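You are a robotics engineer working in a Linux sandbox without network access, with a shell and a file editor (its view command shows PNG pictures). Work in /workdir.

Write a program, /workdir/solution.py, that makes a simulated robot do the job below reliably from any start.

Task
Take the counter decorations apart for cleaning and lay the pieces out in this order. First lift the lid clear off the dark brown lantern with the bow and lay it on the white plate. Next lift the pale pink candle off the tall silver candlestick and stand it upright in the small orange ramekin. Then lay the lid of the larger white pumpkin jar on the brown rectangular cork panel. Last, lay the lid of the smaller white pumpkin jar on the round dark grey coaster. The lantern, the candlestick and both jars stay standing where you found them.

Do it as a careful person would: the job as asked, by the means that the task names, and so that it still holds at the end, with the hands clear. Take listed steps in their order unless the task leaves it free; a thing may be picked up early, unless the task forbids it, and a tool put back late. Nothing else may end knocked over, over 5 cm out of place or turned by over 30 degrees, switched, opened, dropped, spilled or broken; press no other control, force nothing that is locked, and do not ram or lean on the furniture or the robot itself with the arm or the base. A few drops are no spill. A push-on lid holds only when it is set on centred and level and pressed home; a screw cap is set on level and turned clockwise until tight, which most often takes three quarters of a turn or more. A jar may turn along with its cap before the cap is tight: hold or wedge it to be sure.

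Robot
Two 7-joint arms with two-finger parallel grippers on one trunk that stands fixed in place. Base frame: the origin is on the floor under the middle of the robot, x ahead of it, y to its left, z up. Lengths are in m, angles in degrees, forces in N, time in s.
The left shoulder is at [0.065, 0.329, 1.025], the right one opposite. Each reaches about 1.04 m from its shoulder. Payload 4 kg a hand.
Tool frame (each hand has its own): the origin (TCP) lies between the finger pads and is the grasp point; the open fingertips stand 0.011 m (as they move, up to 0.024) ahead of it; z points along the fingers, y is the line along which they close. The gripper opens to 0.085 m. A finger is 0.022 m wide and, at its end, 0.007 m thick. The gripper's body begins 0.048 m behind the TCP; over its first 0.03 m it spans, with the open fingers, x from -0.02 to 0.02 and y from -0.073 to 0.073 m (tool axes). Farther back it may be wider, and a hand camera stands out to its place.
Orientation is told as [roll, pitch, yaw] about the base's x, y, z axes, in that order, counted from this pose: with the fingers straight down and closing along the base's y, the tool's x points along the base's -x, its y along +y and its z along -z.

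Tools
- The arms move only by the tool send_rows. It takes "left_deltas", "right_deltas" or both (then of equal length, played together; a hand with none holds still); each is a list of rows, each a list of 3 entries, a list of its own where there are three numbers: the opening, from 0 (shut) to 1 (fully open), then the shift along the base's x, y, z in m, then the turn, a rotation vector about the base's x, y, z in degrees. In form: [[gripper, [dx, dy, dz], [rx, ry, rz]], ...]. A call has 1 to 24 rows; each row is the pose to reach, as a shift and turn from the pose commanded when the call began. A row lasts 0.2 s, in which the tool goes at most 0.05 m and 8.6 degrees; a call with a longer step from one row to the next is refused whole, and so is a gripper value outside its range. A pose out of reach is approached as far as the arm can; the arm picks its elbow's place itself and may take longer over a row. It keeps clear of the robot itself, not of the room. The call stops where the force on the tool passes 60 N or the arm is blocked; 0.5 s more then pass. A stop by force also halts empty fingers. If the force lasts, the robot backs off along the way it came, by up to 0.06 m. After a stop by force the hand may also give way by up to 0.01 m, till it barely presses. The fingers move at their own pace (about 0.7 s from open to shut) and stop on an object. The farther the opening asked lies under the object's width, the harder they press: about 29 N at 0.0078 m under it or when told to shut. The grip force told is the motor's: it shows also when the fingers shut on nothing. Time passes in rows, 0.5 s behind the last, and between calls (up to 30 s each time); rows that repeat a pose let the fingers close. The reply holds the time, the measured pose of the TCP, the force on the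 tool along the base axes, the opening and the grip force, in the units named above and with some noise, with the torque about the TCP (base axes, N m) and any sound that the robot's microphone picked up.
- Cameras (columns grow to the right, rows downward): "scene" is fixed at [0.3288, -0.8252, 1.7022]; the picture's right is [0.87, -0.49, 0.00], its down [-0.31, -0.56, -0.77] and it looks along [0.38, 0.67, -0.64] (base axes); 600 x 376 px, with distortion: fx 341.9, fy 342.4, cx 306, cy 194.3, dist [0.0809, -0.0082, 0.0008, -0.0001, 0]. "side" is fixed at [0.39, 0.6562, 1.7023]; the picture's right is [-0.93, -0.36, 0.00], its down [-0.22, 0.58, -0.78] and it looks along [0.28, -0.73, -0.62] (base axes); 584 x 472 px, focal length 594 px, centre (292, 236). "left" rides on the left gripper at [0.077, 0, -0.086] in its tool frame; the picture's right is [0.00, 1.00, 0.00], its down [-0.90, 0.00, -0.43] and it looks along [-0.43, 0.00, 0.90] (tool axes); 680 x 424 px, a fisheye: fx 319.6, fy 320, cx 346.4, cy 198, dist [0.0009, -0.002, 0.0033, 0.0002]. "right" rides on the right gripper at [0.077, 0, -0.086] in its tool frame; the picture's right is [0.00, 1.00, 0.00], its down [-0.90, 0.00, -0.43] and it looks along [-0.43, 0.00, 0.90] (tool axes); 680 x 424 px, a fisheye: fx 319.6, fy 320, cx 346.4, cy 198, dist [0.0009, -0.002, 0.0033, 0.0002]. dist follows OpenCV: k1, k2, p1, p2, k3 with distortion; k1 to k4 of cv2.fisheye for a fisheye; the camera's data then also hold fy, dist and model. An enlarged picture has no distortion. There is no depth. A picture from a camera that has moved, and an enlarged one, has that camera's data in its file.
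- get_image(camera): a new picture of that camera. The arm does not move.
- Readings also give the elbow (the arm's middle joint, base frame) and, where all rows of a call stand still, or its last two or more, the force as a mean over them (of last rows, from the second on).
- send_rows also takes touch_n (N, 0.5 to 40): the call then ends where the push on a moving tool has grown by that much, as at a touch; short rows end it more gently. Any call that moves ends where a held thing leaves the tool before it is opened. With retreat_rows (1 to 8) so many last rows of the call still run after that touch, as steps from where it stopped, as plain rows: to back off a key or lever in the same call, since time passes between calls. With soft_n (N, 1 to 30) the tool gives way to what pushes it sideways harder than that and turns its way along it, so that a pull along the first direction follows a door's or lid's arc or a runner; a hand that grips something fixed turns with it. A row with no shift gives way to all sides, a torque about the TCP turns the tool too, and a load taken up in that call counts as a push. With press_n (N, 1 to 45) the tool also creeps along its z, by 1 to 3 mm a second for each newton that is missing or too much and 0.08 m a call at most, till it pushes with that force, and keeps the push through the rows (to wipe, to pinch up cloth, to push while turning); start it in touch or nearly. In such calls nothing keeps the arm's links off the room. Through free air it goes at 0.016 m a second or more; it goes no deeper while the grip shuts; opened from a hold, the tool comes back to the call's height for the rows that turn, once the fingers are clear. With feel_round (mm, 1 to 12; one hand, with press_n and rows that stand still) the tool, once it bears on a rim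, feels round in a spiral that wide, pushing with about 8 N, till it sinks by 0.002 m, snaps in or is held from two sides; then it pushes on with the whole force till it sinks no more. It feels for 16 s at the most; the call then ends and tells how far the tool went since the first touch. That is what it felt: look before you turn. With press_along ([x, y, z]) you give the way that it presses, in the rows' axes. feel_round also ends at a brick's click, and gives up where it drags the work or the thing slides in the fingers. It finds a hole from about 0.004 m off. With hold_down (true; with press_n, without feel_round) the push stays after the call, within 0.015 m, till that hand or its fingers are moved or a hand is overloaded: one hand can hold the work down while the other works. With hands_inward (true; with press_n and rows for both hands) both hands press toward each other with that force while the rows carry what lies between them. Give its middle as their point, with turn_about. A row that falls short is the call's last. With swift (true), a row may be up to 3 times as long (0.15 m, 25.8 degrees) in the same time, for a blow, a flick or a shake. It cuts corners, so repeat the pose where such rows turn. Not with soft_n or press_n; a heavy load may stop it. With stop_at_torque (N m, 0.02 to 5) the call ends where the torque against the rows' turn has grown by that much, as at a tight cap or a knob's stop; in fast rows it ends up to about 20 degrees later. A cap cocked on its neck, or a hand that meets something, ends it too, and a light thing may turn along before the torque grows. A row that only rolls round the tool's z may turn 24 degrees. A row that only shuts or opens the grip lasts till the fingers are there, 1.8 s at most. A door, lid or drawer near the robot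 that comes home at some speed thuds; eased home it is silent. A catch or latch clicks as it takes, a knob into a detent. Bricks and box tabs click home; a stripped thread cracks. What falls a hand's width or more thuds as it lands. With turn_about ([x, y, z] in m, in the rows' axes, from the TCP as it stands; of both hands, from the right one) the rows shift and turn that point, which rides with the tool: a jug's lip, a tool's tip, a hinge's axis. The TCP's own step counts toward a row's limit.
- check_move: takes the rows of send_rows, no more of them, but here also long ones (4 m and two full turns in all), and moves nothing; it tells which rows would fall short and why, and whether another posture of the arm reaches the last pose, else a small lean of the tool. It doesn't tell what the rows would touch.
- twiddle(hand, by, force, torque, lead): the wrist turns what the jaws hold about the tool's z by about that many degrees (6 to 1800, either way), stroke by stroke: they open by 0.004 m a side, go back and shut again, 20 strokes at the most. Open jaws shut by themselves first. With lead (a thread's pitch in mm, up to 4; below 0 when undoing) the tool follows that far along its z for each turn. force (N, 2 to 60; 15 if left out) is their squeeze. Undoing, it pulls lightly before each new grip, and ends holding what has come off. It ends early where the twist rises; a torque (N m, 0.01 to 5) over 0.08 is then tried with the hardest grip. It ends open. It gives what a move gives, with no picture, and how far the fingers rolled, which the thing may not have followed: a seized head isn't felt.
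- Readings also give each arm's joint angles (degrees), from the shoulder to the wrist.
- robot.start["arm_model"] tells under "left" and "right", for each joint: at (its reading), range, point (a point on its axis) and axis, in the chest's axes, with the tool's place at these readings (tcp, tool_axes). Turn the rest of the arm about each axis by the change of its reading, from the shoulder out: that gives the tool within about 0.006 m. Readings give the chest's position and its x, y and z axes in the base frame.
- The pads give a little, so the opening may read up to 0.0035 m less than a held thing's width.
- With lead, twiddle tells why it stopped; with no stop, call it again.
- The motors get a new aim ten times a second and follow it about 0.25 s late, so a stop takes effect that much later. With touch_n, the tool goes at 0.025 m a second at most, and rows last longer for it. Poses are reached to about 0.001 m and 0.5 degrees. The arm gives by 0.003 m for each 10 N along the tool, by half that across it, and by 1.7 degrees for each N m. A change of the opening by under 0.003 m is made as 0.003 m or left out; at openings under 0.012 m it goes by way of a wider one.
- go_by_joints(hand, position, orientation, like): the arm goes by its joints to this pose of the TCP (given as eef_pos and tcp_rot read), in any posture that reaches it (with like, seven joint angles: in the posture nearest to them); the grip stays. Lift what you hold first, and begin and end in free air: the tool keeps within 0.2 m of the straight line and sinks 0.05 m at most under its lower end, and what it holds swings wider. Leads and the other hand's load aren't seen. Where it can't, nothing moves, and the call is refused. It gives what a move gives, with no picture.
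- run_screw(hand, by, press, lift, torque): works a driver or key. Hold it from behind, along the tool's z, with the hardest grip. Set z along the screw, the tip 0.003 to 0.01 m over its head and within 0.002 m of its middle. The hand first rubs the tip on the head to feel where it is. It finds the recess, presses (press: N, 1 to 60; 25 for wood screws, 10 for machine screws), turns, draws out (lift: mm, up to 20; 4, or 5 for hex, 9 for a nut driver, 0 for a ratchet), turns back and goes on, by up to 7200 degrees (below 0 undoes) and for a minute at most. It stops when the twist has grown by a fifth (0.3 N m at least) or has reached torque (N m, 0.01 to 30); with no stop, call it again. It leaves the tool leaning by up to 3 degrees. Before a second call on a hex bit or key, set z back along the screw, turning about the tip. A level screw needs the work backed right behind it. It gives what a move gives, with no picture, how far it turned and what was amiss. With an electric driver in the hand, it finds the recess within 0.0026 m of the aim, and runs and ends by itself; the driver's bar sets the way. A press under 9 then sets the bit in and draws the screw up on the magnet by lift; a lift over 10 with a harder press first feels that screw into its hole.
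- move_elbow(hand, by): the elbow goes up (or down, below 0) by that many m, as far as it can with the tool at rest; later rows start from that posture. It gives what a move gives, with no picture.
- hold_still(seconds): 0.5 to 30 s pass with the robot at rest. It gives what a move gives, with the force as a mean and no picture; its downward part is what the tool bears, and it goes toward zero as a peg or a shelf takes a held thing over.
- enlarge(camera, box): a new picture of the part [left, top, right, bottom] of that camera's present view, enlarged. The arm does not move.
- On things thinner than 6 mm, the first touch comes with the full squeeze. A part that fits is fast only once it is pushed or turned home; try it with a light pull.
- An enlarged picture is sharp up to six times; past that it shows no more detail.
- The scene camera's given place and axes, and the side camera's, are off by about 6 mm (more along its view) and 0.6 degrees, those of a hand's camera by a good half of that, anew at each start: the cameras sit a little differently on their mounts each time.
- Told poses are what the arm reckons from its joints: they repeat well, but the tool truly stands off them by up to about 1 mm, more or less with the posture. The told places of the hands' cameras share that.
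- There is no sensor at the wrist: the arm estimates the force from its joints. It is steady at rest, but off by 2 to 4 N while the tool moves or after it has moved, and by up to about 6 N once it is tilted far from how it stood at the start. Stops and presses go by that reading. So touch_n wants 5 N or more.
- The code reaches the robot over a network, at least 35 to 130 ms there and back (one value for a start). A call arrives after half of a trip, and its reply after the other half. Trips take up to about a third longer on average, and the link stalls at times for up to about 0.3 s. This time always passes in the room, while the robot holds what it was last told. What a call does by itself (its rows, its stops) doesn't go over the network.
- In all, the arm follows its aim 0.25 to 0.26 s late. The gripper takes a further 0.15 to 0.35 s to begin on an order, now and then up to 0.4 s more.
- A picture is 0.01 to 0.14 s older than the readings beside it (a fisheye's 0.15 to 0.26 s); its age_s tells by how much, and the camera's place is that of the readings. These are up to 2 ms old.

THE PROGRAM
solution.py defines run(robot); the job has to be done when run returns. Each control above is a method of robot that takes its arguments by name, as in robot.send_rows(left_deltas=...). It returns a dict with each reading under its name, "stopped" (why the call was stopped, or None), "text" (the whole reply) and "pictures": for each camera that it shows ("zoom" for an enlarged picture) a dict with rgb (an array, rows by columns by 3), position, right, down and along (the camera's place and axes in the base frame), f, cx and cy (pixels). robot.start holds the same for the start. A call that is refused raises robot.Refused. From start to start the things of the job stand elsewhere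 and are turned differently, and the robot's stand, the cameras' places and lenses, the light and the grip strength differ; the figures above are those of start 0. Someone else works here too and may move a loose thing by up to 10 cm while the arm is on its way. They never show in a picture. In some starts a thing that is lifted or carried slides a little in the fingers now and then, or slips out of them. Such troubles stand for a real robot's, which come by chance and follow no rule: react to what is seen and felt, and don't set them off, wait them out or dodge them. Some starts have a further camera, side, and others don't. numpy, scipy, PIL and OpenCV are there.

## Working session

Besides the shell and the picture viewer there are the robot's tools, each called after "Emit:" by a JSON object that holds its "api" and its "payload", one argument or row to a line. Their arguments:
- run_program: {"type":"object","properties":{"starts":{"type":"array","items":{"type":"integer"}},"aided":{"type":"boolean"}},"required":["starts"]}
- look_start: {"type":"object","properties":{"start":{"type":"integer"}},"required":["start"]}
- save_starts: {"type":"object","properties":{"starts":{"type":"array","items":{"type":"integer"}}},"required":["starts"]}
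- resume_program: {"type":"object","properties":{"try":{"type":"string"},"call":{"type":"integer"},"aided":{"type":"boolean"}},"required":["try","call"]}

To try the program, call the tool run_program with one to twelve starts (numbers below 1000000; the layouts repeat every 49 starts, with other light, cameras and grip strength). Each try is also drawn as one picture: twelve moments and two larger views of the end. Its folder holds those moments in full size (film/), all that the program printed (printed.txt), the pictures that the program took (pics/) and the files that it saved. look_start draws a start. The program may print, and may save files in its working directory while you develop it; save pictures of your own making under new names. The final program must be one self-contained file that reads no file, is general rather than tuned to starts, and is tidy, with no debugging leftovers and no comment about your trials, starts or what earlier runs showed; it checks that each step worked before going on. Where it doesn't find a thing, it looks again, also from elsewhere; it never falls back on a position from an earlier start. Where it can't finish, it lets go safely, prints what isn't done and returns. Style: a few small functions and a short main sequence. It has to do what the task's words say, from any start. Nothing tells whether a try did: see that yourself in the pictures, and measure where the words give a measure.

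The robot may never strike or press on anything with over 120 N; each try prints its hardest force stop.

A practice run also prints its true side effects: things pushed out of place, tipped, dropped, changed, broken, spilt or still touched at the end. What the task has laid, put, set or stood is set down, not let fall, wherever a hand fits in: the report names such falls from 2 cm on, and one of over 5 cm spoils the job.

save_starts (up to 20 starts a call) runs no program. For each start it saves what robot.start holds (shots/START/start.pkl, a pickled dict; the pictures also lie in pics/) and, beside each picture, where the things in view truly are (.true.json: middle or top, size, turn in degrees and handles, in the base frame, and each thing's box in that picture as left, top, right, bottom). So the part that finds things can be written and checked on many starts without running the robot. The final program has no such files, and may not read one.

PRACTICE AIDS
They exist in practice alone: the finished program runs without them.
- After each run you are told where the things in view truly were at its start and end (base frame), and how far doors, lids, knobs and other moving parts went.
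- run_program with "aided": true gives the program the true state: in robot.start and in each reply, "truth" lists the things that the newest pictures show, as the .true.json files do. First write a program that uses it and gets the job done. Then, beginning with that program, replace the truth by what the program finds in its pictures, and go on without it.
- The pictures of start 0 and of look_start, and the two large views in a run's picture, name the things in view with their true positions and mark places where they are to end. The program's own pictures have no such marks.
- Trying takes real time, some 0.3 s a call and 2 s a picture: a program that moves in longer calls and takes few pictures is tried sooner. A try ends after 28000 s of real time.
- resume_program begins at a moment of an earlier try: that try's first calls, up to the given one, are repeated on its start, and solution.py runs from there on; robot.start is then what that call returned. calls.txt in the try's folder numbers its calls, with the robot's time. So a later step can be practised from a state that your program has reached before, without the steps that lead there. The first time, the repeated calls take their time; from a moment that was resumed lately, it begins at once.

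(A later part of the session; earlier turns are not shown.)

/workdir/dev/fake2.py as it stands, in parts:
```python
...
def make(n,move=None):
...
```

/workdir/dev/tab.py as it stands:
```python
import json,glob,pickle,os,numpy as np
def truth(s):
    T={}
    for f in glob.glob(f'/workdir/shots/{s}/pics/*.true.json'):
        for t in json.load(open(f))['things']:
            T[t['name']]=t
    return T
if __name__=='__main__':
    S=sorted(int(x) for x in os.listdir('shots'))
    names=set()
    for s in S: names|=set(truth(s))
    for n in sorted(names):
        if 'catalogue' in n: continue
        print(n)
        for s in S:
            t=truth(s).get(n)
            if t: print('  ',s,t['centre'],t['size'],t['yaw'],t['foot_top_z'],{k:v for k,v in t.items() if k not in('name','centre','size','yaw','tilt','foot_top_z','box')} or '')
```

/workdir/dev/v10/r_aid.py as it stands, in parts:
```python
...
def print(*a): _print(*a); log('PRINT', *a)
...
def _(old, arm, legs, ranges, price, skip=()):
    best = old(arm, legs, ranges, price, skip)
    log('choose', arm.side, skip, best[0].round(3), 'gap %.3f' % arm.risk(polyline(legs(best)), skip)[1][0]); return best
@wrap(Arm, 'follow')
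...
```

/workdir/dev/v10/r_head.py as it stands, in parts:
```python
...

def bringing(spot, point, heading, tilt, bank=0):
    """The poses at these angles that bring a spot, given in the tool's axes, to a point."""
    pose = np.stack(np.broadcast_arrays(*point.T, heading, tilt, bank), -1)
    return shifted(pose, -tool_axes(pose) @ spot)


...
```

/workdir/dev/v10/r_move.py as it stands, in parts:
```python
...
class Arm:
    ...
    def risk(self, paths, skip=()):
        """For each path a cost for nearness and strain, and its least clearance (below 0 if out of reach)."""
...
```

View /workdir/runs/060_start36/film.png

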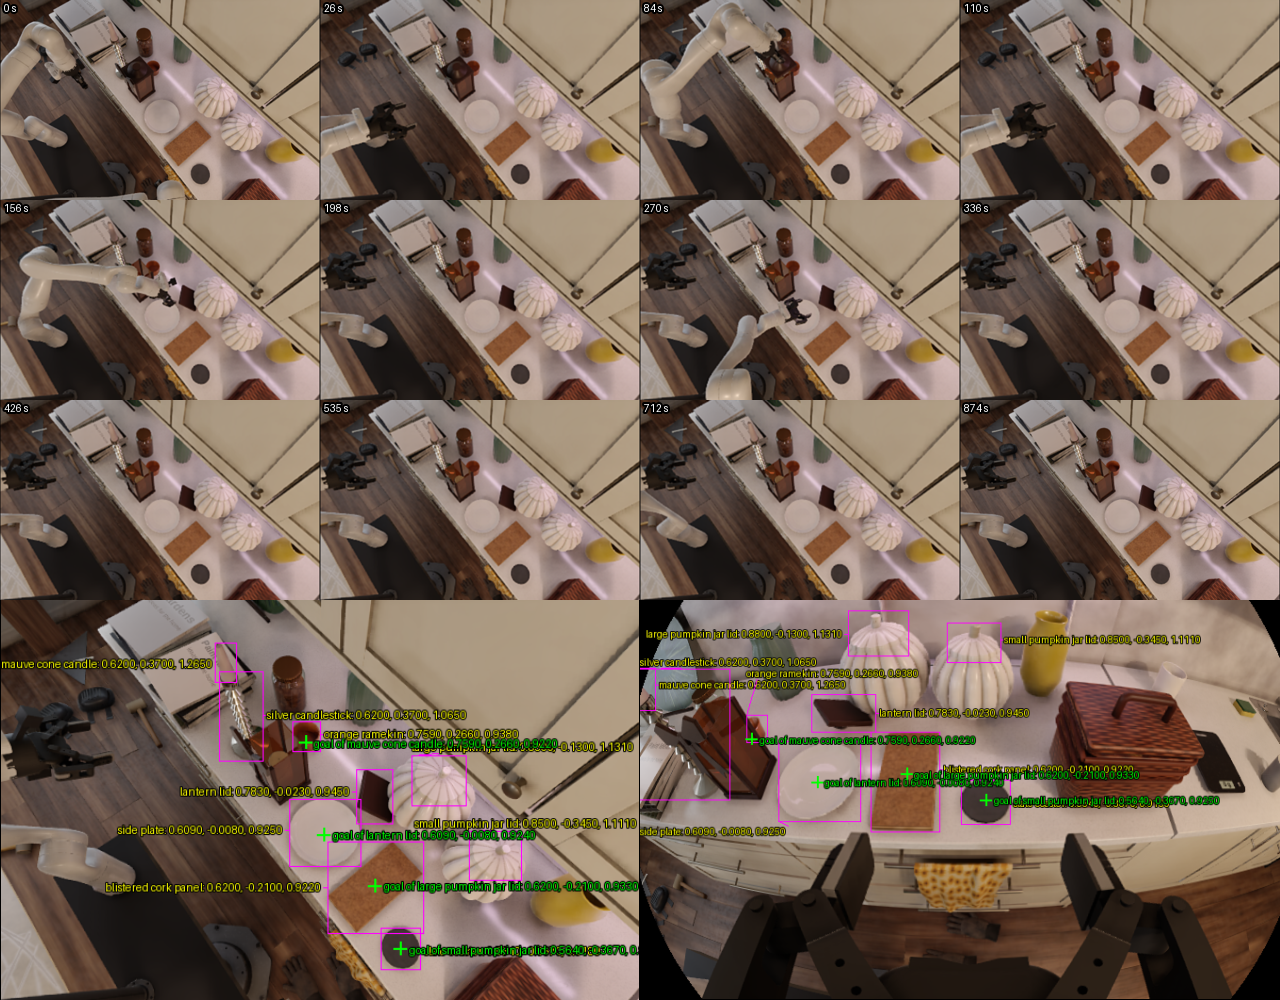

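```bash
cd /workdir/runs/060_start36; ls; ls pics | head -60; sed -n 20,62p calls.txt | cut -c1-200
```

```text
calls.txt
film
film.png
pics
printed.txt
solution.py
000_left.json
000_left.png
000_right.json
000_right.png
000_scene.json
000_scene.png
000_side.json
000_side.png
008_left.json
008_left.png
012_left.json
012_left.png
016_left.json
016_left.png
022_right.json
022_right.png
025_right.json
025_right.png
029_right.json
029_right.png
036_left.json
036_left.png
053_left.json
053_left.png
056_left.json
056_left.png
060_left.json
060_left.png
066_right.json
066_right.png
069_right.json
069_right.png
073_right.json
073_right.png
078_left.json
078_left.png
081_left.json
081_left.png
085_left.json
085_left.png
088_left.json
088_left.png
094_left.json
094_left.png
098_left.json
098_left.png
101_left.json
101_left.png
105_left.json
105_left.png
111_right.json
111_right.png
114_right.json
114_right.png
118_right.json
118_right.png
121_right.json
121_right.png
127_right.json
127_right.png
20 35.0 s get_image
21 37.9 s send_rows
22 38.9 s hold_still
23 39.2 s get_image
24 41.1 s send_rows
25 72.2 s send_rows
26 76.2 s send_rows
27 77.3 s hold_still
28 77.4 s get_image
29 79.5 s send_rows
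30 81.4 s send_rows
31 84.2 s send_rows
32 87.8 s send_rows
33 88.7 s send_rows
34 89.5 s go_by_joints
35 91.1 s hold_still
36 96.7 s send_rows
37 98.3 s go_by_joints
38 100.1 s send_rows
39 101.4 s send_rows
40 102.5 s hold_still
41 102.6 s get_image
42 105.1 s send_rows
43 106.2 s hold_still
44 106.3 s get_image
45 109.7 s send_rows
46 110.8 s hold_still
47 110.8 s get_image
48 113.4 s send_rows
49 114.2 s send_rows
50 115.6 s send_rows
51 116.6 s hold_still
52 116.7 s get_image
53 118.7 s send_rows
54 119.8 s hold_still
55 119.8 s get_image
56 123.2 s send_rows
57 124.3 s hold_still
58 124.4 s get_image
59 126.2 s send_rows
60 146.0 s send_rows
61 147.0 s hold_still
62 147.1 s get_image
```

```bash
cd /workdir/runs; for d in */; do d=${d%/}; [ -f $d/log.txt ] || continue; if grep -q "held thing left" $d/log.txt; then echo "== $d: $(grep -E 'HOLD' $d/log.txt | grep -E ' w 0\.0(0[0-9]*)? ' | awk '{$1=$1};1' | sed -E 's/ tcp.*//; s/\[[^]]*\]//' | tr '\n' ';' | cut -c1-230)"; fi; done 2>/dev/null | tail -70
```

```text
== 009_start51: HOLD 68 154.0 large lid  tilt 129.0 w 0.0;HOLD 69 156.6 large lid  tilt 127.0 w 0.0;
== 009_start53: HOLD 25 55.2 lantern lid  tilt 1.0 w 0.0;
== 009_start55: HOLD 19 43.7 lantern lid  tilt 0.0 w 0.0;
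== 009_start59: HOLD 21 49.3 lantern lid  tilt 173.0 w 0.0;
== 009_start62: 
== 014_start55: HOLD 1.648 93.6 large lid  tilt 1.0 w 0.0;
== 014_start59: HOLD 6 22.1 large lid  tilt 0.0 w 0.0;
== 023_start0: 84 36 HOLD large lid  tilt 0.0 w 0.0;
== 024_start53: 36 30 HOLD lantern lid  tilt 0.0 w 0.0091;
== 024_start55: 31 29 HOLD lantern lid  tilt 0.0 w 0.0052;
== 024_start62: 110 48 HOLD small lid  tilt 6.0 w 0.0;
== 025_start1: 36 29 HOLD lantern lid  tilt 1.0 w 0.0 0.0432;158 67 HOLD small lid  tilt 0.0 w 0.0 0.0224;
== 025_start53: 84 39 HOLD large lid  tilt 0.0 w 0.0 0.0234;145 61 HOLD small lid  tilt 136.0 w 0.0 0.0231;146 61 HOLD small lid  tilt 130.0 w 0.0 0.0231;
== 027_start13: 108 40 HOLD small lid  tilt 0.0 w 0.0 0.0227;
== 029_start22: 86 43 HOLD large lid  tilt 0.0 w 0.0 0.0231;129 61 HOLD large lid  tilt 0.0 w 0.0 0.0231;171 77 HOLD large lid  tilt 0.0 w 0.0 0.0229;
== 029_start27: 111 54 HOLD small lid  tilt 129.0 w 0.0 0.0228;112 54 HOLD small lid  tilt 127.0 w 0.0 0.0228;
== 034_start30: 103 47 HOLD small lid  tilt 137.0 w 0.0 0.022;104 47 HOLD small lid  tilt 139.0 w 0.0 0.022;
== 043_start35: 32 34 HOLD lantern lid  tilt 9.0 w 0.0 0.0432;75 52 HOLD lantern lid  tilt 8.0 w 0.0 0.0408;203 97 HOLD large lid  tilt 0.0 w 0.0 0.0241;
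== 043_start78: 33 34 HOLD lantern lid  tilt 176.0 w 0.0 0.0432;74 54 HOLD lantern lid  tilt 180.0 w 0.0 0.0;142 83 HOLD lantern lid  tilt 180.0 w 0.0 0.0;207 112 HOLD lantern lid  tilt 180.0 w 0.0 0.0;
== 046_start68: 80 54 HOLD large lid  tilt 125.0 w 0.0 0.0232;81 54 HOLD large lid  tilt 149.0 w 0.0 0.0232;
== 048_start64: 115 72 HOLD small lid  tilt 0.0 w 0.0 0.0236;
== 048_start69: 154 91 HOLD small lid  tilt 137.0 w 0.0 0.0219;155 91 HOLD small lid  tilt 136.0 w 0.0 0.0219;
== 050_start77: 32 44 HOLD lantern lid  tilt 0.0 w 0.0 0.0424;130 91 HOLD large lid  tilt 0.0 w 0.0 0.022;192 122 HOLD small lid  tilt 130.0 w 0.0 0.022;193 122 HOLD small lid  tilt 131.0 w 0.0 0.022;238 186 HOLD small lid  tilt 133.0 w 0.0 0.015
== 050_start82: 95 69 HOLD candle  tilt 95.0 w 0.0 0.0243;
== 052_start108: 126 82 HOLD large lid  tilt 123.0 w 0.0 0.0228;
== 055_start116: 
== 055_start123: 
== 055_start125: 133 88 HOLD large lid  tilt 124.0 w 0.0 0.0224;134 88 HOLD large lid  tilt 124.0 w 0.0 0.0224;
== 058_start35: 122 76 HOLD large lid  tilt 0.0 w 0.0 0.0241;159 97 HOLD large lid  tilt 126.0 w 0.0 0.0216;160 98 HOLD large lid  tilt 127.0 w 0.0 0.0216;
== 058_start68: 88 62 HOLD large lid  tilt 135.0 w 0.0 0.0229;89 62 HOLD large lid  tilt 138.0 w 0.0 0.0229;90 62 HOLD large lid  tilt 138.0 w 0.0 0.0229;
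== 058_start69: 
== 058_start78: 
```

Emit:
{"api": "run_program", "payload": {
  "starts": [46,47,48],
  "aided": false
}}

```text
start 46: the program ran to its end; ended at 939 s after 429 calls; force stops 0; side effects: none; picture: runs/061_start46/film.png
truly, at the start (base frame, m): lantern lid middle [0.67, 0.25, 1.154], turned -90.0 degrees; side plate middle [0.65, 0.03, 0.925], turned -90.0 degrees; mauve cone candle middle [0.67, 0.42, 1.265], turned -90.0 degrees; orange ramekin middle [0.839, 0.326, 0.938], turned -99.0 degrees; large pumpkin jar lid middle [0.93, -0.08, 1.131], turned -90.0 degrees; blistered cork panel middle [0.618, -0.177, 0.922], turned -6.0 degrees; small pumpkin jar lid middle [0.9, -0.295, 1.111], turned -90.0 degrees; slate coaster middle [0.729, -0.347, 0.918], turned -15.0 degrees; brown candle lantern middle [0.662, 0.25, 1.057], turned -90.0 degrees; silver candlestick middle [0.67, 0.42, 1.065], turned -90.0 degrees; sewing basket lid middle [0.679, -0.59, 1.094], turned to -0.0 degrees (shut 0.0, open 100.0); wicker sewing basket middle [0.68, -0.59, 0.997], turned -90.0 degrees
truly, at the end (base frame, m): lantern lid middle [0.65, 0.031, 0.952], turned -89.0 degrees; side plate middle [0.65, 0.03, 0.925], turned -90.0 degrees; mauve cone candle middle [0.669, 0.416, 1.265], turned -90.0 degrees; orange ramekin middle [0.839, 0.326, 0.938], turned -99.0 degrees; large pumpkin jar lid middle [0.93, -0.08, 1.131], turned -90.0 degrees; blistered cork panel middle [0.618, -0.177, 0.922], turned -6.0 degrees; small pumpkin jar lid middle [0.9, -0.295, 1.111], turned -90.0 degrees; slate coaster middle [0.729, -0.347, 0.918], turned -15.0 degrees
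truly, parts that move: sewing basket lid turns from 0 (shut) to 100 (open) degrees: -0 at the start, -0 to -0 on the way, -0 at the end; baking cabinet top drawer slides from 0 (shut) to 420 (open) mm: 0 at the start, 0 to 0 on the way, 0 at the end; china cupboard right door turns from 0 (shut) to 100 (open) degrees: 0 at the start, 0 to 0 on the way, 0 at the end
Trouble: there is no room for the right hand.
Trouble: there is no room for the right hand.
Trouble: there is no room for the right hand.
Trouble: there is no room for the right hand.
Trouble: there is no room for the right hand.
Trouble: there is no room for the right hand.
Trouble: there is no room for the right hand.
Trouble: there is no room for the right hand.
Trouble: there is no room for the right hand.
Trouble: there is no room for the right hand.
Not done: the candle has not been laid out on the ramekin.
Not done: the large lid has not been laid out on the cork panel.
Not done: the small lid has not been laid out on the coaster.

start 47: the program ran to its end; ended at 343 s after 138 calls; force stops 0; side effects: none; picture: runs/061_start47/film.png
truly, at the start (base frame, m): lantern lid middle [0.62, 0.2, 1.154], turned -90.0 degrees; side plate middle [0.6, -0.02, 0.925], turned -90.0 degrees; mauve cone candle middle [0.62, 0.37, 1.265], turned -90.0 degrees; orange ramekin middle [0.832, 0.174, 0.938], turned -132.0 degrees; large pumpkin jar lid middle [0.88, -0.13, 1.131], turned -90.0 degrees; blistered cork panel middle [0.616, -0.224, 0.922], turned -176.0 degrees; small pumpkin jar lid middle [0.85, -0.345, 1.111], turned -90.0 degrees; slate coaster middle [0.617, -0.433, 0.918], turned 7.0 degrees; silver candlestick middle [0.62, 0.37, 1.065], turned -90.0 degrees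; brown candle lantern middle [0.612, 0.2, 1.057], turned -90.0 degrees; sewing basket lid middle [0.629, -0.64, 1.094], turned to -0.0 degrees (shut 0.0, open 100.0); home catalogue middle [0.618, 0.643, 0.991], turned -96.0 degrees; home catalogue middle [0.619, 0.624, 0.952], turned -86.0 degrees; home catalogue middle [0.63, 0.633, 0.979], turned -90.0 degrees; home catalogue middle [0.632, 0.626, 0.967], turned -89.0 degrees; wicker sewing basket middle [0.63, -0.64, 0.997], turned -90.0 degrees
truly, at the end (base frame, m): lantern lid middle [0.599, -0.02, 0.952], turned -90.0 degrees; side plate middle [0.6, -0.02, 0.925], turned -90.0 degrees; mauve cone candle middle [0.833, 0.174, 0.969], turned -86.0 degrees; orange ramekin middle [0.832, 0.174, 0.938], turned -132.0 degrees; large pumpkin jar lid middle [0.619, -0.222, 0.961], turned -115.0 degrees; blistered cork panel middle [0.616, -0.224, 0.922], turned -176.0 degrees; small pumpkin jar lid middle [0.62, -0.434, 0.953], turned -135.0 degrees; slate coaster middle [0.617, -0.433, 0.918], turned 7.0 degrees; silver candlestick middle [0.62, 0.37, 1.065], turned -90.0 degrees
truly, parts that move: sewing basket lid turns from 0 (shut) to 100 (open) degrees: -0 at the start, -0 to -0 on the way, -0 at the end; baking cabinet top drawer slides from 0 (shut) to 420 (open) mm: 0 at the start, 0 to 0 on the way, 0 at the end; china cupboard right door turns from 0 (shut) to 100 (open) degrees: 0 at the start, 0 to 0 on the way, 0 at the end

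start 48: the program ran to its end; ended at 353 s after 138 calls; force stops 0; side effects: none; picture: runs/061_start48/film.png
truly, at the start (base frame, m): lantern lid middle [0.62, 0.2, 1.154], turned -90.0 degrees; side plate middle [0.6, -0.02, 0.925], turned -90.0 degrees; mauve cone candle middle [0.62, 0.37, 1.265], turned -90.0 degrees; orange ramekin middle [0.836, 0.146, 0.938], turned 153.0 degrees; large pumpkin jar lid middle [0.88, -0.13, 1.131], turned -90.0 degrees; blistered cork panel middle [0.62, -0.21, 0.922], turned 0.0 degrees; small pumpkin jar lid middle [0.85, -0.345, 1.111], turned -90.0 degrees; slate coaster middle [0.649, -0.415, 0.918], turned 157.0 degrees; silver candlestick middle [0.62, 0.37, 1.065], turned -90.0 degrees; brown candle lantern middle [0.612, 0.2, 1.057], turned -90.0 degrees; sewing basket lid middle [0.629, -0.64, 1.094], turned to -0.0 degrees (shut 0.0, open 100.0); home catalogue middle [0.618, 0.643, 0.991], turned -96.0 degrees; home catalogue middle [0.619, 0.624, 0.952], turned -86.0 degrees; home catalogue middle [0.63, 0.633, 0.979], turned -90.0 degrees; home catalogue middle [0.632, 0.626, 0.967], turned -89.0 degrees; wicker sewing basket middle [0.63, -0.64, 0.997], turned -90.0 degrees
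truly, at the end (base frame, m): lantern lid middle [0.601, -0.022, 0.952], turned -89.0 degrees; side plate middle [0.6, -0.02, 0.925], turned -90.0 degrees; mauve cone candle middle [0.836, 0.146, 0.969], turned -94.0 degrees; orange ramekin middle [0.836, 0.146, 0.938], turned 153.0 degrees; large pumpkin jar lid middle [0.624, -0.211, 0.961], turned -115.0 degrees; blistered cork panel middle [0.62, -0.21, 0.922], turned 0.0 degrees; small pumpkin jar lid middle [0.652, -0.413, 0.953], turned -126.0 degrees; slate coaster middle [0.649, -0.414, 0.918], turned 157.0 degrees; silver candlestick middle [0.62, 0.37, 1.065], turned -90.0 degrees
truly, parts that move: sewing basket lid turns from 0 (shut) to 100 (open) degrees: -0 at the start, -0 to -0 on the way, -0 at the end; baking cabinet top drawer slides from 0 (shut) to 420 (open) mm: 0 at the start, 0 to 0 on the way, 0 at the end; china cupboard right door turns from 0 (shut) to 100 (open) degrees: 0 at the start, 0 to 0 on the way, 0 at the end
```

View /workdir/runs/061_start46/film.png

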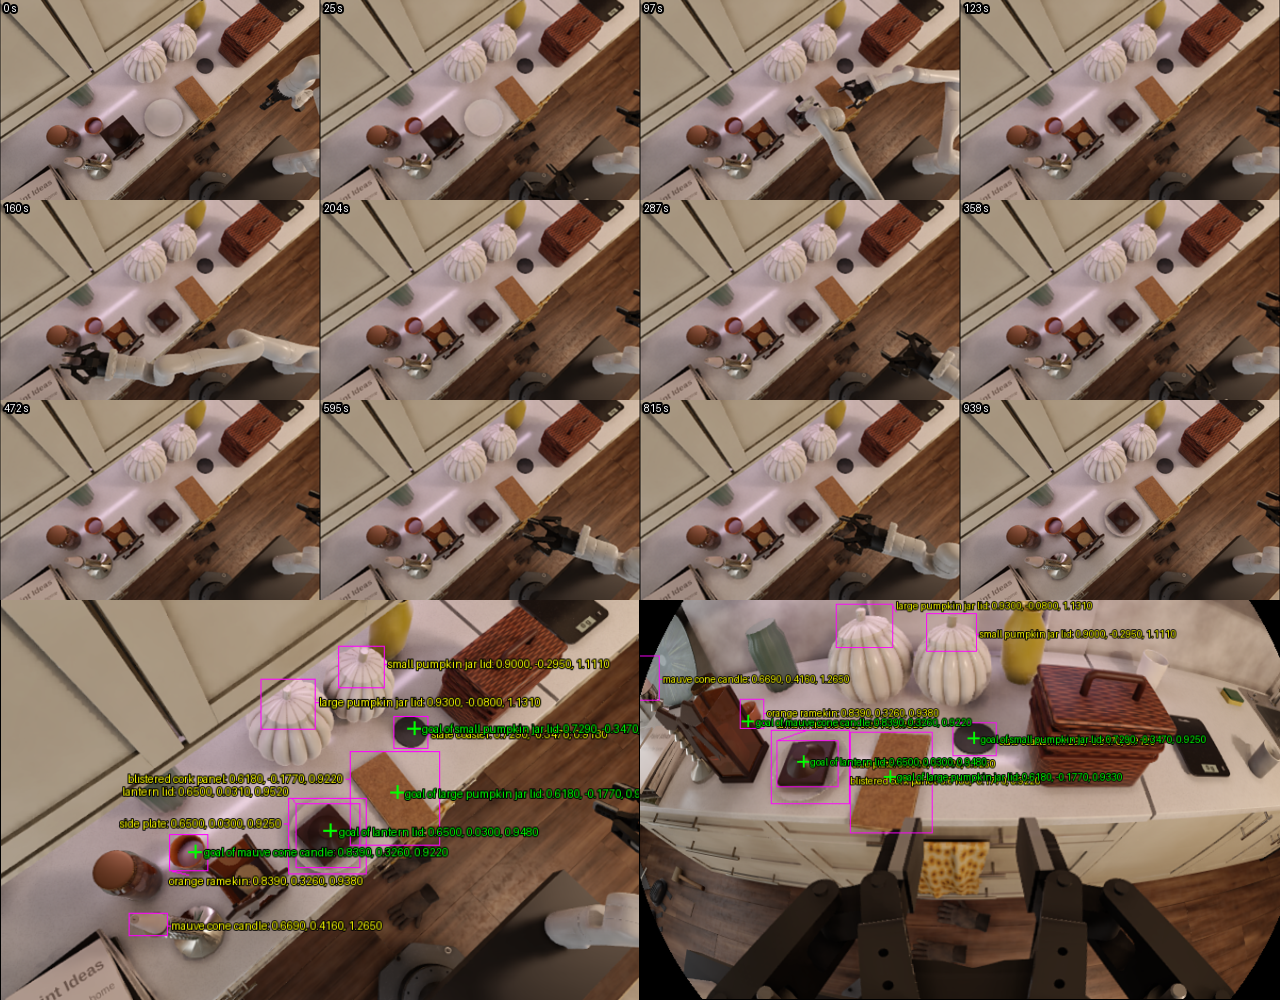

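```bash
cd /workdir/dev; cat fake2.py; cat fake.py; ls ../shots | tr '\n' ' '
```

```text
import sys,time; sys.path.insert(0,'/workdir/dev')
from fake import *
class V:
    def fit(s,shape,at): return np.ones(len(at))
def make(n,move=None):
    g={}; exec(open('/workdir/dev/clean.py').read(),g)
    g['Arm'].look=lambda arm:V()
    def find(cell,name,views,around,reach,needed=1,lies=None):
        T=g['TRUE']
        if name in T: cell.places[name]=np.r_[T[name][:4],0,0]
        return name in T
    def calibrate(cell,cams):
        T=g['TRUE']; L=T['lantern lid'][:2].copy(); cell.counter=np.r_[L[0]+.165,0,.915,0,0,0]
        for n,o in {'green vase': (.35, .03), 'storage jar': (.19, .205), 'yellow vase': (.31, -.73), 'basket': (.01, -.84), 'large jar': (.26, -.33), 'small jar': (.23, -.545), 'lantern': (0, 0), 'candlestick': (0, .17)}.items():
            T.setdefault(n,np.r_[L+o,.915,0,0,0])
    g['Cell'].guess=lambda cell,name,*a:(np.r_[g['TRUE'][name][:4],0,0],2)
    g['Cell'].find=find; g['calibrate']=calibrate
    exec(open('/workdir/dev/r_aid.py').read().replace("open('log.txt'","open('flog_%d.txt'"%n),g)
    r=Fake(g,n,move); old=g['lower']
    def lower(arm,down): r.floor=down[2]; return old(arm,down)
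    g['lower']=lower
    return g,r
if __name__=='__main__':
    for n in map(int,sys.argv[1:]):
        t=time.time(); g,r=make(n); g['run'](r)
        gaps=[float(l.split('gap')[1]) for l in open('flog_%d.txt'%n) if 'gap' in l]
        print('== start',n,'%.0fs'%(time.time()-t),sorted(gaps)[:5],flush=True)
"""Kinematic stand-in for the robot, to test the planner offline."""
import sys, pickle; sys.path.insert(0,'/workdir/dev')
import numpy as np
from tab import truth as tr
def load(files):
    g={}; exec(''.join(open('/workdir/dev/'+f).read() for f in files),g); return g
class Fake:
    class Refused(Exception): pass
    def __init__(s,g,n,move=None):
        s.g=g; s.start=pickle.load(open(f'/workdir/shots/{n}/start.pkl','rb')); s.T=tr(n)
        if move: move(s.T)
        s.start['truth']=[t for t in s.T.values() if 'size' in t]
        class C: robot=s
        s.arms={k:g['Arm'](C,k) for k in('left','right')}; s.r={k:v for k,v in s.start.items() if k.startswith(('left_','right_'))}; s.held=None
    def reply(s): return dict(s.r,stopped=None,text='',truth=[t for t in s.T.values() if 'size' in t],pictures={})
    def setq(s,side,q):
        Rot=s.g['Rotation']; P,A,R=s.arms[side].chain(q); s.r[side+'_joint angles']=np.degrees(q[0]); s.r[side+'_eef_pos']=P[0,7]; s.r[side+'_elbow']=P[0,3]
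        s.r[side+'_tcp_rot']=Rot.from_matrix(R[0]@s.g['FINGERS_DOWN']).as_euler('xyz',degrees=True)
    def pose(s,p,R):
        h,b,t=s.g['Rotation'].from_matrix(R*(1,-1,-1)).as_euler('ZXY',degrees=True); return np.r_[p,h,-t,b][None]
    def go_by_joints(s,hand,position,orientation,like):
        R=s.g['Rotation'].from_euler('xyz',orientation,degrees=True).as_matrix()@s.g['FINGERS_DOWN']
        s.setq(hand,s.arms[hand].track(np.radians([like]),s.pose(position,R),30)[0]); return s.reply()
    def send_rows(s,touch_n=None,**k):
        Rot=s.g['Rotation']; (side,rows),=k.items(); side=side[:-7]
        p=np.array(s.r[side+'_eef_pos']); R=Rot.from_euler('xyz',s.r[side+'_tcp_rot'],degrees=True).as_matrix()@s.g['FINGERS_DOWN']; q=np.radians([s.r[side+'_joint angles']])
        floor=getattr(s,'floor',0)
        if touch_n: n=len(rows); rows=[r for r in rows if p[2]+r[1][2]>floor] or rows[:1]; touch_n=len(rows)<n
        for g,d,t in rows:
            q=s.arms[side].track(q,s.pose(p+d,Rot.from_rotvec(t,degrees=True).as_matrix()@R),4)[0]
        s.setq(side,q); p2=s.r[side+'_eef_pos']
        if g>0: s.r[side+'_width']=g*0.085; s.held=s.held if s.held and s.held[0]!=side else None
        elif not s.held:
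            n=min((n for n in s.T if n.endswith(('lid','candle')) and 'size' in s.T[n]),key=lambda n:np.linalg.norm(s.T[n]['centre']-p2))
            s.held=(side,n,(s.T[n]['centre']-p2)@R); s.r[side+'_width']=0.0427 if 'lantern' in n else 0.0245
        if s.held and s.held[0]==side:
            t=s.T[s.held[1]]; c=p2+s.arms[side].chain(q)[2][0]@s.held[2]; t['centre']=c; t['foot_top_z']=[c[2]-t['size'][2]/2,0]
        return dict(s.reply(),stopped='touch' if touch_n else None)
    def move_elbow(s,hand,by):
        a=s.arms[hand]; q=np.radians([s.r[hand+'_joint angles']]); P,A,R=a.chain(q); pose=s.pose(P[0,7],R[0]); goal=P[0,3,2]+by
        for _ in range(200):
            P,A,R=a.chain(q)
            if P[0,3,2]>goal: break
            J=np.concatenate([np.cross(A,P[:,7:]-P[:,:7]),A],2)[0].T; n=np.linalg.svd(J)[2][-1]
            dz=a.chain(q+0.01*n)[0][0,3,2]-P[0,3,2]
            if abs(dz)<5e-5: break
            q=a.track(q+0.03*np.sign(dz)*n,pose,3)[0]
        s.setq(hand,q); return s.reply()
    def hold_still(s,seconds): return s.reply()
if __name__=='__main__':
    for n in map(int,sys.argv[1:]):
        g=load(['p_head.py','p_move.py','p_job0.py','p_aid.py']); g['SHOT']=lambda *a:None
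        print('== start',n); g['run'](Fake(g,n))
0 1 10 11 12 13 14 15 16 17 18 19 2 20 21 22 23 24 25 26 27 28 29 3 30 31 32 33 34 35 4 5 6 7 8 9 
```

Emit:
{"api": "save_starts", "payload": {
  "starts": [36,37,38,39,40,41,42,43,44,45,46,47,48]
}}

```text
shots/36: start.pkl, pics/000_scene.true.json, pics/000_right.true.json, pics/000_left.true.json, pics/000_side.true.json
shots/37: start.pkl, pics/000_scene.true.json, pics/000_right.true.json, pics/000_left.true.json, pics/000_side.true.json
shots/38: start.pkl, pics/000_scene.true.json, pics/000_right.true.json, pics/000_left.true.json, pics/000_side.true.json
shots/39: start.pkl, pics/000_scene.true.json, pics/000_right.true.json, pics/000_left.true.json, pics/000_side.true.json
shots/40: start.pkl, pics/000_scene.true.json, pics/000_right.true.json, pics/000_left.true.json, pics/000_side.true.json
shots/41: start.pkl, pics/000_scene.true.json, pics/000_right.true.json, pics/000_left.true.json, pics/000_side.true.json
shots/42: start.pkl, pics/000_scene.true.json, pics/000_right.true.json, pics/000_left.true.json, pics/000_side.true.json
shots/43: start.pkl, pics/000_scene.true.json, pics/000_right.true.json, pics/000_left.true.json, pics/000_side.true.json
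shots/44: start.pkl, pics/000_scene.true.json, pics/000_right.true.json, pics/000_left.true.json, pics/000_side.true.json
shots/45: start.pkl, pics/000_scene.true.json, pics/000_right.true.json, pics/000_left.true.json, pics/000_side.true.json
shots/46: start.pkl, pics/000_scene.true.json, pics/000_right.true.json, pics/000_left.true.json, pics/000_side.true.json
shots/47: start.pkl, pics/000_scene.true.json, pics/000_right.true.json, pics/000_left.true.json, pics/000_side.true.json
shots/48: start.pkl, pics/000_scene.true.json, pics/000_right.true.json, pics/000_left.true.json, pics/000_side.true.json
```

```bash
cd /workdir/dev; cat > y1.py <<'P'
import sys; sys.path.insert(0,'/workdir/dev')
from fake2 import *
n=int(sys.argv[1])
g,r=make(n)
class Stop(Exception): pass
old=g['put']
def put(cell,step,arm):
    if step.piece!='candle': return old(cell,step,arm)
    globals().update(cell=cell,step=step,arm=arm); raise Stop
g['put']=put
try: g['run'](r)
except Stop: pass
G=type('G',(),g)
target=g['THINGS']['ramekin']; hold=arm.hold
print({k:v[:3].round(3) for k,v in cell.places.items()})
print('grip',hold.grip,'foot',hold.foot)
def legs(params):
    heading, lean, dx, dy = params.T
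    spot = cell.places[step.target][:3] + np.c_[dx, dy, np.full_like(dx, target.seat)]
    down = g['bringing'](hold.foot, spot, heading, hold.grip[4] + lean)
    return np.stack([g['shifted'](down, 0.066 * g['UP']), down], 1)
for lean in (-20,-15,-10,-5,0,10):
  for dx,dy in((0,0),(0.008,-0.008),(-0.008,-0.008)):
    H=np.arange(40,91,5.)
    P=np.c_[H,np.full_like(H,lean),np.full_like(H,dx),np.full_like(H,dy)]
    c,l=arm.risk(g['polyline'](legs(P)),['ramekin'])
    print(lean,dx,dy,(l*1000).round(0))
P
python3 y1.py 46
```

```text
{'cork panel': array([ 0.618, -0.177,  0.915]), 'plate': array([0.65 , 0.03 , 0.915]), 'coaster': array([ 0.729, -0.347,  0.915]), 'large jar': array([ 0.93 , -0.08 ,  0.915]), 'small jar': array([ 0.9  , -0.295,  0.915]), 'basket': array([ 0.68 , -0.59 ,  0.915]), 'lantern': array([0.67 , 0.25 , 0.915]), 'green vase': array([1.02 , 0.28 , 0.915]), 'yellow vase': array([ 0.98 , -0.48 ,  0.915]), 'storage jar': array([0.86 , 0.455, 0.915]), 'candlestick': array([0.67 , 0.42 , 0.915]), 'ramekin': array([0.839, 0.326, 0.915]), 'large lid': array([ 0.93, -0.08,  1.1 ]), 'small lid': array([ 0.9  , -0.295,  1.08 ]), 'lantern lid': array([0.65 , 0.03 , 0.927])}
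grip [ 0.6696  0.4197  1.277  42.7182 90.      0.    ] foot [-0.062  -0.      0.0005]
-20 0 0 [-185. -191. -252. -280. -318. -344. -378. -414. -450. -483. -556.]
-20 0.008 -0.008 [-191. -200. -254. -286. -318. -350. -385. -421. -457. -494. -570.]
-20 -0.008 -0.008 [-117. -121. -137. -219. -287. -312. -347. -386. -423. -464. -524.]
-15 0 0 [ -80.  -91. -121. -164. -278. -310. -339. -384. -424. -466. -528.]
-15 0.008 -0.008 [ -88. -102. -128. -193. -283. -310. -348. -391. -431. -475. -543.]
-15 -0.008 -0.008 [ -57.  -48.  -38.  -93. -162. -274. -307. -353. -384. -439. -496.]
-10 0 0 [ -56.  -46.  -35.  -75. -131. -209. -304. -348. -395. -442. -502.]
-10 0.008 -0.008 [ -48.  -38.  -27.  -92. -168. -283. -313. -364. -398. -452. -516.]
-10 -0.008 -0.008 [ -58.  -47.  -37.  -26.  -68. -169. -281. -322. -372. -406. -470.]
-5 0 0 [ -61.  -50.  -39.  -25.  -70. -202. -281. -327. -369. -423. -479.]
-5 0.008 -0.008 [ -53.  -42.  -29.  -15.  -89. -226. -294. -336. -375. -431. -492.]
-5 -0.008 -0.008 [ -53.  -42.  -31.  -22.  -15.  -89. -245. -299. -341. -392. -449.]
0 0 0 [ -75.  -74.   -9.  -42.  -26. -141. -233. -297. -342. -391. -450.]
0 0.008 -0.008 [ -88.  -55.  -42.  -42.  -48. -173. -269. -306. -350. -405. -462.]
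0 -0.008 -0.008 [ -72.  -87.  -19.  -42.  -42.  -52. -194. -274. -313. -358. -420.]
10 0 0 [-100. -214. -278.  -64.  -63. -140. -279. -341. -390. -449. -495.]
10 0.008 -0.008 [-111. -231. -268.  -64.  -60. -211. -288. -353. -400. -461. -504.]
10 -0.008 -0.008 [-103. -202. -263.  -64.  -64.  -54. -241. -301. -365. -437. -506.]
```

```bash
cd /workdir/dev; cat > y2.py <<'P'
import sys; sys.path.insert(0,'/workdir/dev')
from fake2 import *
class Stop(Exception): pass
def state(n,move=None):
    g,r=make(n,move); box={}
    old=g['pick']
    def pick(cell,step,arm):
        if step.piece!='candle': return old(cell,step,arm)
        box.update(cell=cell,step=step); raise Stop
    g['pick']=pick
    try: g['run'](r)
    except Stop: pass
    return g,box['cell'],box['step']
def best(g,cell,step,arm,place,skip,H,T,opening,back):
    arm.opening=opening
    P=np.array([(h,t) for h in H for t in T],float)
    corner=place[:3]+step.corner[0]*g['ahead'](P[:,0])+step.corner[1]*g['UP']
    grip=g['bringing'](g['PAD_CORNER'],corner,*P.T)
    way=[g['shifted'](grip,0.06*g['UP']),grip]
    if back: way=[g['shifted'](g['backed'](grip,.09),.02*g['UP']),grip,way[0]]
    c,l=arm.risk(g['polyline'](np.stack(way,1)),skip)
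    k=np.argmin(c); return '%4.0f %3.0f gap %4.0f cost %6.1f'%(*P[k],l[k]*1e3,c[k])
if __name__=='__main__':
  for n in map(int,sys.argv[1:]):
    g,cell,step=state(n); L=cell.places['lantern']; R=cell.places['ramekin']
    s='%2d L %.2f %.2f R %.2f %.2f'%(n,*L[:2],*(R-L)[:2])
    for side in('right','left'):
        arm=cell.arms[side]
        s+=' | %s pick '%side[0]+best(g,cell,step,arm,cell.places['candle'],['candle'],np.arange(-70,71,5),(76,83,90),.06,1)
        s+=' put '+best(g,cell,step,arm,g['shifted'](R,.004*g['UP']),['ramekin','candle'],np.arange(-90,91,2.5),(66,71,76,81),.025,0)
    print(s,flush=True)
P
(python3 y2.py $(seq 0 24) > ya.txt &  python3 y2.py $(seq 25 48) > yb.txt; wait); cat ya.txt yb.txt
```

```text
 0 L 0.67 0.15 R 0.21 0.04 | r pick   55  76 gap   47 cost    0.0 put   58  76 gap   35 cost    0.2 | l pick  -40  76 gap   55 cost    0.0 put   50  81 gap   -2 cost   10.5
 1 L 0.62 0.15 R 0.36 -0.11 | r pick   55  76 gap   47 cost    0.0 put   10  71 gap   38 cost    0.3 | l pick  -45  76 gap   55 cost    0.0 put   18  81 gap  -20 cost   96.7
 2 L 0.67 0.25 R 0.16 -0.03 | r pick   45  90 gap   21 cost    0.7 put   70  76 gap   18 cost    1.0 | l pick  -30  76 gap   55 cost    0.0 put   60  71 gap    4 cost    4.0
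 3 L 0.62 0.20 R 0.21 -0.07 | r pick   55  76 gap   47 cost    0.0 put   52  66 gap   55 cost    0.0 | l pick  -40  76 gap   55 cost    0.0 put   48  71 gap   34 cost    0.1
 4 L 0.62 0.15 R 0.17 -0.08 | r pick   55  76 gap   47 cost    0.0 put   58  71 gap   47 cost    0.0 | l pick  -45  76 gap   55 cost    0.0 put   45  71 gap   30 cost    0.2
 5 L 0.67 0.15 R 0.16 0.08 | r pick   55  76 gap   47 cost    0.0 put   70  81 gap   10 cost    5.1 | l pick  -40  76 gap   55 cost    0.0 put  -10  76 gap   -3 cost   33.1
 6 L 0.62 0.20 R 0.33 -0.13 | r pick   55  76 gap   47 cost    0.0 put    2  76 gap   15 cost    1.1 | l pick  -40  76 gap   55 cost    0.0 put   20  71 gap   -2 cost   14.9
 7 L 0.67 0.25 R 0.15 -0.07 | r pick   45  90 gap   21 cost    0.7 put   70  71 gap   37 cost    0.2 | l pick  -30  76 gap   55 cost    0.0 put   58  71 gap   24 cost    0.8
 8 L 0.67 0.25 R 0.28 -0.13 | r pick   45  90 gap   21 cost    0.7 put   10  76 gap   15 cost    1.4 | l pick  -30  76 gap   55 cost    0.0 put   12  71 gap   12 cost    2.2
 9 L 0.67 0.25 R 0.29 -0.13 | r pick   45  90 gap   21 cost    0.7 put   10  76 gap   12 cost    2.0 | l pick  -30  76 gap   55 cost    0.0 put   12  71 gap    8 cost    2.8
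10 L 0.62 0.20 R 0.22 -0.03 | r pick   55  76 gap   47 cost    0.0 put   55  66 gap   54 cost    0.0 | l pick  -40  76 gap   55 cost    0.0 put   52  76 gap   22 cost    0.5
11 L 0.62 0.20 R 0.15 0.02 | r pick   55  76 gap   47 cost    0.0 put   78  76 gap   13 cost    1.7 | l pick  -40  76 gap   55 cost    0.0 put   70  76 gap    5 cost    6.0
12 L 0.62 0.20 R 0.15 0.08 | r pick   55  76 gap   47 cost    0.0 put   80  81 gap   12 cost    2.8 | l pick  -40  76 gap   55 cost    0.0 put  -55  66 gap   -5 cost   18.9
13 L 0.67 0.20 R 0.15 0.02 | r pick   40  83 gap   37 cost    0.1 put   72  81 gap    9 cost    2.5 | l pick  -35  76 gap   55 cost    0.0 put   62  81 gap   -1 cost   11.9
14 L 0.67 0.20 R 0.16 -0.06 | r pick   40  83 gap   37 cost    0.1 put   65  71 gap   35 cost    0.1 | l pick  -35  76 gap   55 cost    0.0 put   50  76 gap   15 cost    1.2
15 L 0.62 0.20 R 0.17 0.03 | r pick   55  76 gap   47 cost    0.0 put   75  71 gap   24 cost    0.6 | l pick  -40  76 gap   55 cost    0.0 put   70  81 gap   16 cost    4.5
16 L 0.62 0.15 R 0.29 -0.10 | r pick   55  76 gap   47 cost    0.0 put   12  66 gap   36 cost    0.1 | l pick  -45  76 gap   55 cost    0.0 put   28  76 gap   10 cost    2.9
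17 L 0.62 0.20 R 0.17 0.00 | r pick   55  76 gap   47 cost    0.0 put   72  71 gap   22 cost    0.5 | l pick  -40  76 gap   55 cost    0.0 put   65  76 gap   14 cost    2.3
18 L 0.62 0.20 R 0.19 -0.03 | r pick   55  76 gap   47 cost    0.0 put   62  66 gap   42 cost    0.1 | l pick  -40  76 gap   55 cost    0.0 put   58  76 gap   29 cost    0.5
19 L 0.62 0.15 R 0.19 -0.01 | r pick   55  76 gap   47 cost    0.0 put   62  71 gap   39 cost    0.1 | l pick  -45  76 gap   55 cost    0.0 put   55  81 gap   19 cost    1.4
20 L 0.62 0.20 R 0.20 -0.10 | r pick   55  76 gap   47 cost    0.0 put   35  66 gap   48 cost    0.0 | l pick  -40  76 gap   55 cost    0.0 put   40  66 gap   41 cost    0.1
21 L 0.62 0.20 R 0.33 -0.15 | r pick   55  76 gap   47 cost    0.0 put   -2  76 gap   10 cost    2.4 | l pick  -40  76 gap   55 cost    0.0 put   15  66 gap   -9 cost   25.9
22 L 0.62 0.15 R 0.34 -0.15 | r pick   55  76 gap   47 cost    0.0 put   -2  66 gap    5 cost    2.9 | l pick  -45  76 gap   55 cost    0.0 put   12  76 gap  -12 cost   49.3
23 L 0.62 0.15 R 0.18 -0.02 | r pick   55  76 gap   47 cost    0.0 put   65  71 gap   26 cost    0.3 | l pick  -45  76 gap   55 cost    0.0 put   55  76 gap   17 cost    1.5
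24 L 0.62 0.20 R 0.17 -0.14 | r pick   55  76 gap   47 cost    0.0 put   15  66 gap   38 cost    0.1 | l pick  -40  76 gap   55 cost    0.0 put   20  66 gap   37 cost    0.1
25 L 0.62 0.20 R 0.21 -0.13 | r pick   55  76 gap   47 cost    0.0 put   12  71 gap   47 cost    0.1 | l pick  -40  76 gap   55 cost    0.0 put   20  71 gap   36 cost    0.2
26 L 0.62 0.20 R 0.20 0.00 | r pick   55  76 gap   47 cost    0.0 put   62  66 gap   46 cost    0.1 | l pick  -40  76 gap   55 cost    0.0 put   60  76 gap   14 cost    1.4
27 L 0.62 0.20 R 0.19 -0.12 | r pick   55  76 gap   47 cost    0.0 put   15  66 gap   47 cost    0.1 | l pick  -40  76 gap   55 cost    0.0 put   25  66 gap   40 cost    0.1
28 L 0.62 0.20 R 0.22 -0.07 | r pick   55  76 gap   47 cost    0.0 put   50  66 gap   50 cost    0.0 | l pick  -40  76 gap   55 cost    0.0 put   48  76 gap   35 cost    0.3
29 L 0.62 0.20 R 0.18 0.07 | r pick   55  76 gap   47 cost    0.0 put   72  81 gap   24 cost    0.5 | l pick  -40  76 gap   55 cost    0.0 put  -48  66 gap   -7 cost   25.2
30 L 0.62 0.20 R 0.19 0.07 | r pick   55  76 gap   47 cost    0.0 put   68  76 gap   35 cost    0.3 | l pick  -40  76 gap   55 cost    0.0 put  -48  66 gap   -9 cost   27.9
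31 L 0.67 0.20 R 0.19 0.05 | r pick   40  83 gap   37 cost    0.1 put   60  81 gap   21 cost    1.8 | l pick  -35  76 gap   55 cost    0.0 put   58  81 gap    4 cost    5.5
32 L 0.62 0.20 R 0.16 0.02 | r pick   55  76 gap   47 cost    0.0 put   75  71 gap   23 cost    0.6 | l pick  -40  76 gap   55 cost    0.0 put   68  76 gap   15 cost    3.0
33 L 0.62 0.20 R 0.26 -0.12 | r pick   55  76 gap   47 cost    0.0 put    8  66 gap   30 cost    0.2 | l pick  -40  76 gap   55 cost    0.0 put   22  71 gap   12 cost    2.0
34 L 0.62 0.20 R 0.21 0.07 | r pick   55  76 gap   47 cost    0.0 put   60  76 gap   32 cost    0.4 | l pick  -40  76 gap   55 cost    0.0 put  -12  81 gap   -7 cost   39.7
35 L 0.62 0.20 R 0.14 -0.02 | r pick   55  76 gap   47 cost    0.0 put   78  81 gap   14 cost    2.3 | l pick  -40  76 gap   55 cost    0.0 put   68  81 gap    1 cost    9.3
36 L 0.62 0.20 R 0.14 0.07 | r pick   55  76 gap   47 cost    0.0 put   82  81 gap    5 cost    5.2 | l pick  -40  76 gap   55 cost    0.0 put  -60  66 gap  -10 cost   15.3
37 L 0.62 0.20 R 0.20 0.05 | r pick   55  76 gap   47 cost    0.0 put   65  76 gap   35 cost    0.2 | l pick  -40  76 gap   55 cost    0.0 put  -48  66 gap    2 cost   16.3
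38 L 0.62 0.20 R 0.19 -0.07 | r pick   55  76 gap   47 cost    0.0 put   55  66 gap   51 cost    0.0 | l pick  -40  76 gap   55 cost    0.0 put   50  71 gap   42 cost    0.1
39 L 0.62 0.20 R 0.17 -0.02 | r pick   55  76 gap   47 cost    0.0 put   70  71 gap   22 cost    0.4 | l pick  -40  76 gap   55 cost    0.0 put   62  71 gap   14 cost    1.7
40 L 0.67 0.20 R 0.19 0.05 | r pick   40  83 gap   37 cost    0.1 put   58  76 gap   15 cost    2.6 | l pick  -35  76 gap   55 cost    0.0 put   58  81 gap    1 cost    8.2
41 L 0.67 0.15 R 0.19 -0.08 | r pick   55  76 gap   47 cost    0.0 put   48  66 gap   51 cost    0.0 | l pick  -40  76 gap   55 cost    0.0 put   32  71 gap   36 cost    0.1
42 L 0.62 0.20 R 0.21 0.05 | r pick   55  76 gap   47 cost    0.0 put   65  76 gap   35 cost    0.2 | l pick  -40  76 gap   55 cost    0.0 put  -48  66 gap   -2 cost   19.7
43 L 0.62 0.15 R 0.33 -0.14 | r pick   55  76 gap   47 cost    0.0 put    0  66 gap   15 cost    1.0 | l pick  -45  76 gap   55 cost    0.0 put   18  76 gap   -5 cost   20.2
44 L 0.62 0.20 R 0.20 -0.07 | r pick   55  76 gap   47 cost    0.0 put   52  66 gap   52 cost    0.0 | l pick  -40  76 gap   55 cost    0.0 put   48  71 gap   35 cost    0.1
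45 L 0.62 0.15 R 0.17 -0.06 | r pick   55  76 gap   47 cost    0.0 put   60  71 gap   40 cost    0.1 | l pick  -45  76 gap   55 cost    0.0 put   50  76 gap   26 cost    0.5
46 L 0.67 0.25 R 0.17 0.08 | r pick   45  90 gap   21 cost    0.7 put   58  81 gap  -17 cost   97.3 | l pick  -30  76 gap   55 cost    0.0 put   68  81 gap    6 cost    8.2
47 L 0.62 0.20 R 0.21 -0.03 | r pick   55  76 gap   47 cost    0.0 put   58  66 gap   54 cost    0.0 | l pick  -40  76 gap   55 cost    0.0 put   55  76 gap   24 cost    0.7
48 L 0.62 0.20 R 0.22 -0.05 | r pick   55  76 gap   47 cost    0.0 put   52  66 gap   57 cost    0.0 | l pick  -40  76 gap   55 cost    0.0 put   50  76 gap   33 cost    0.3
```

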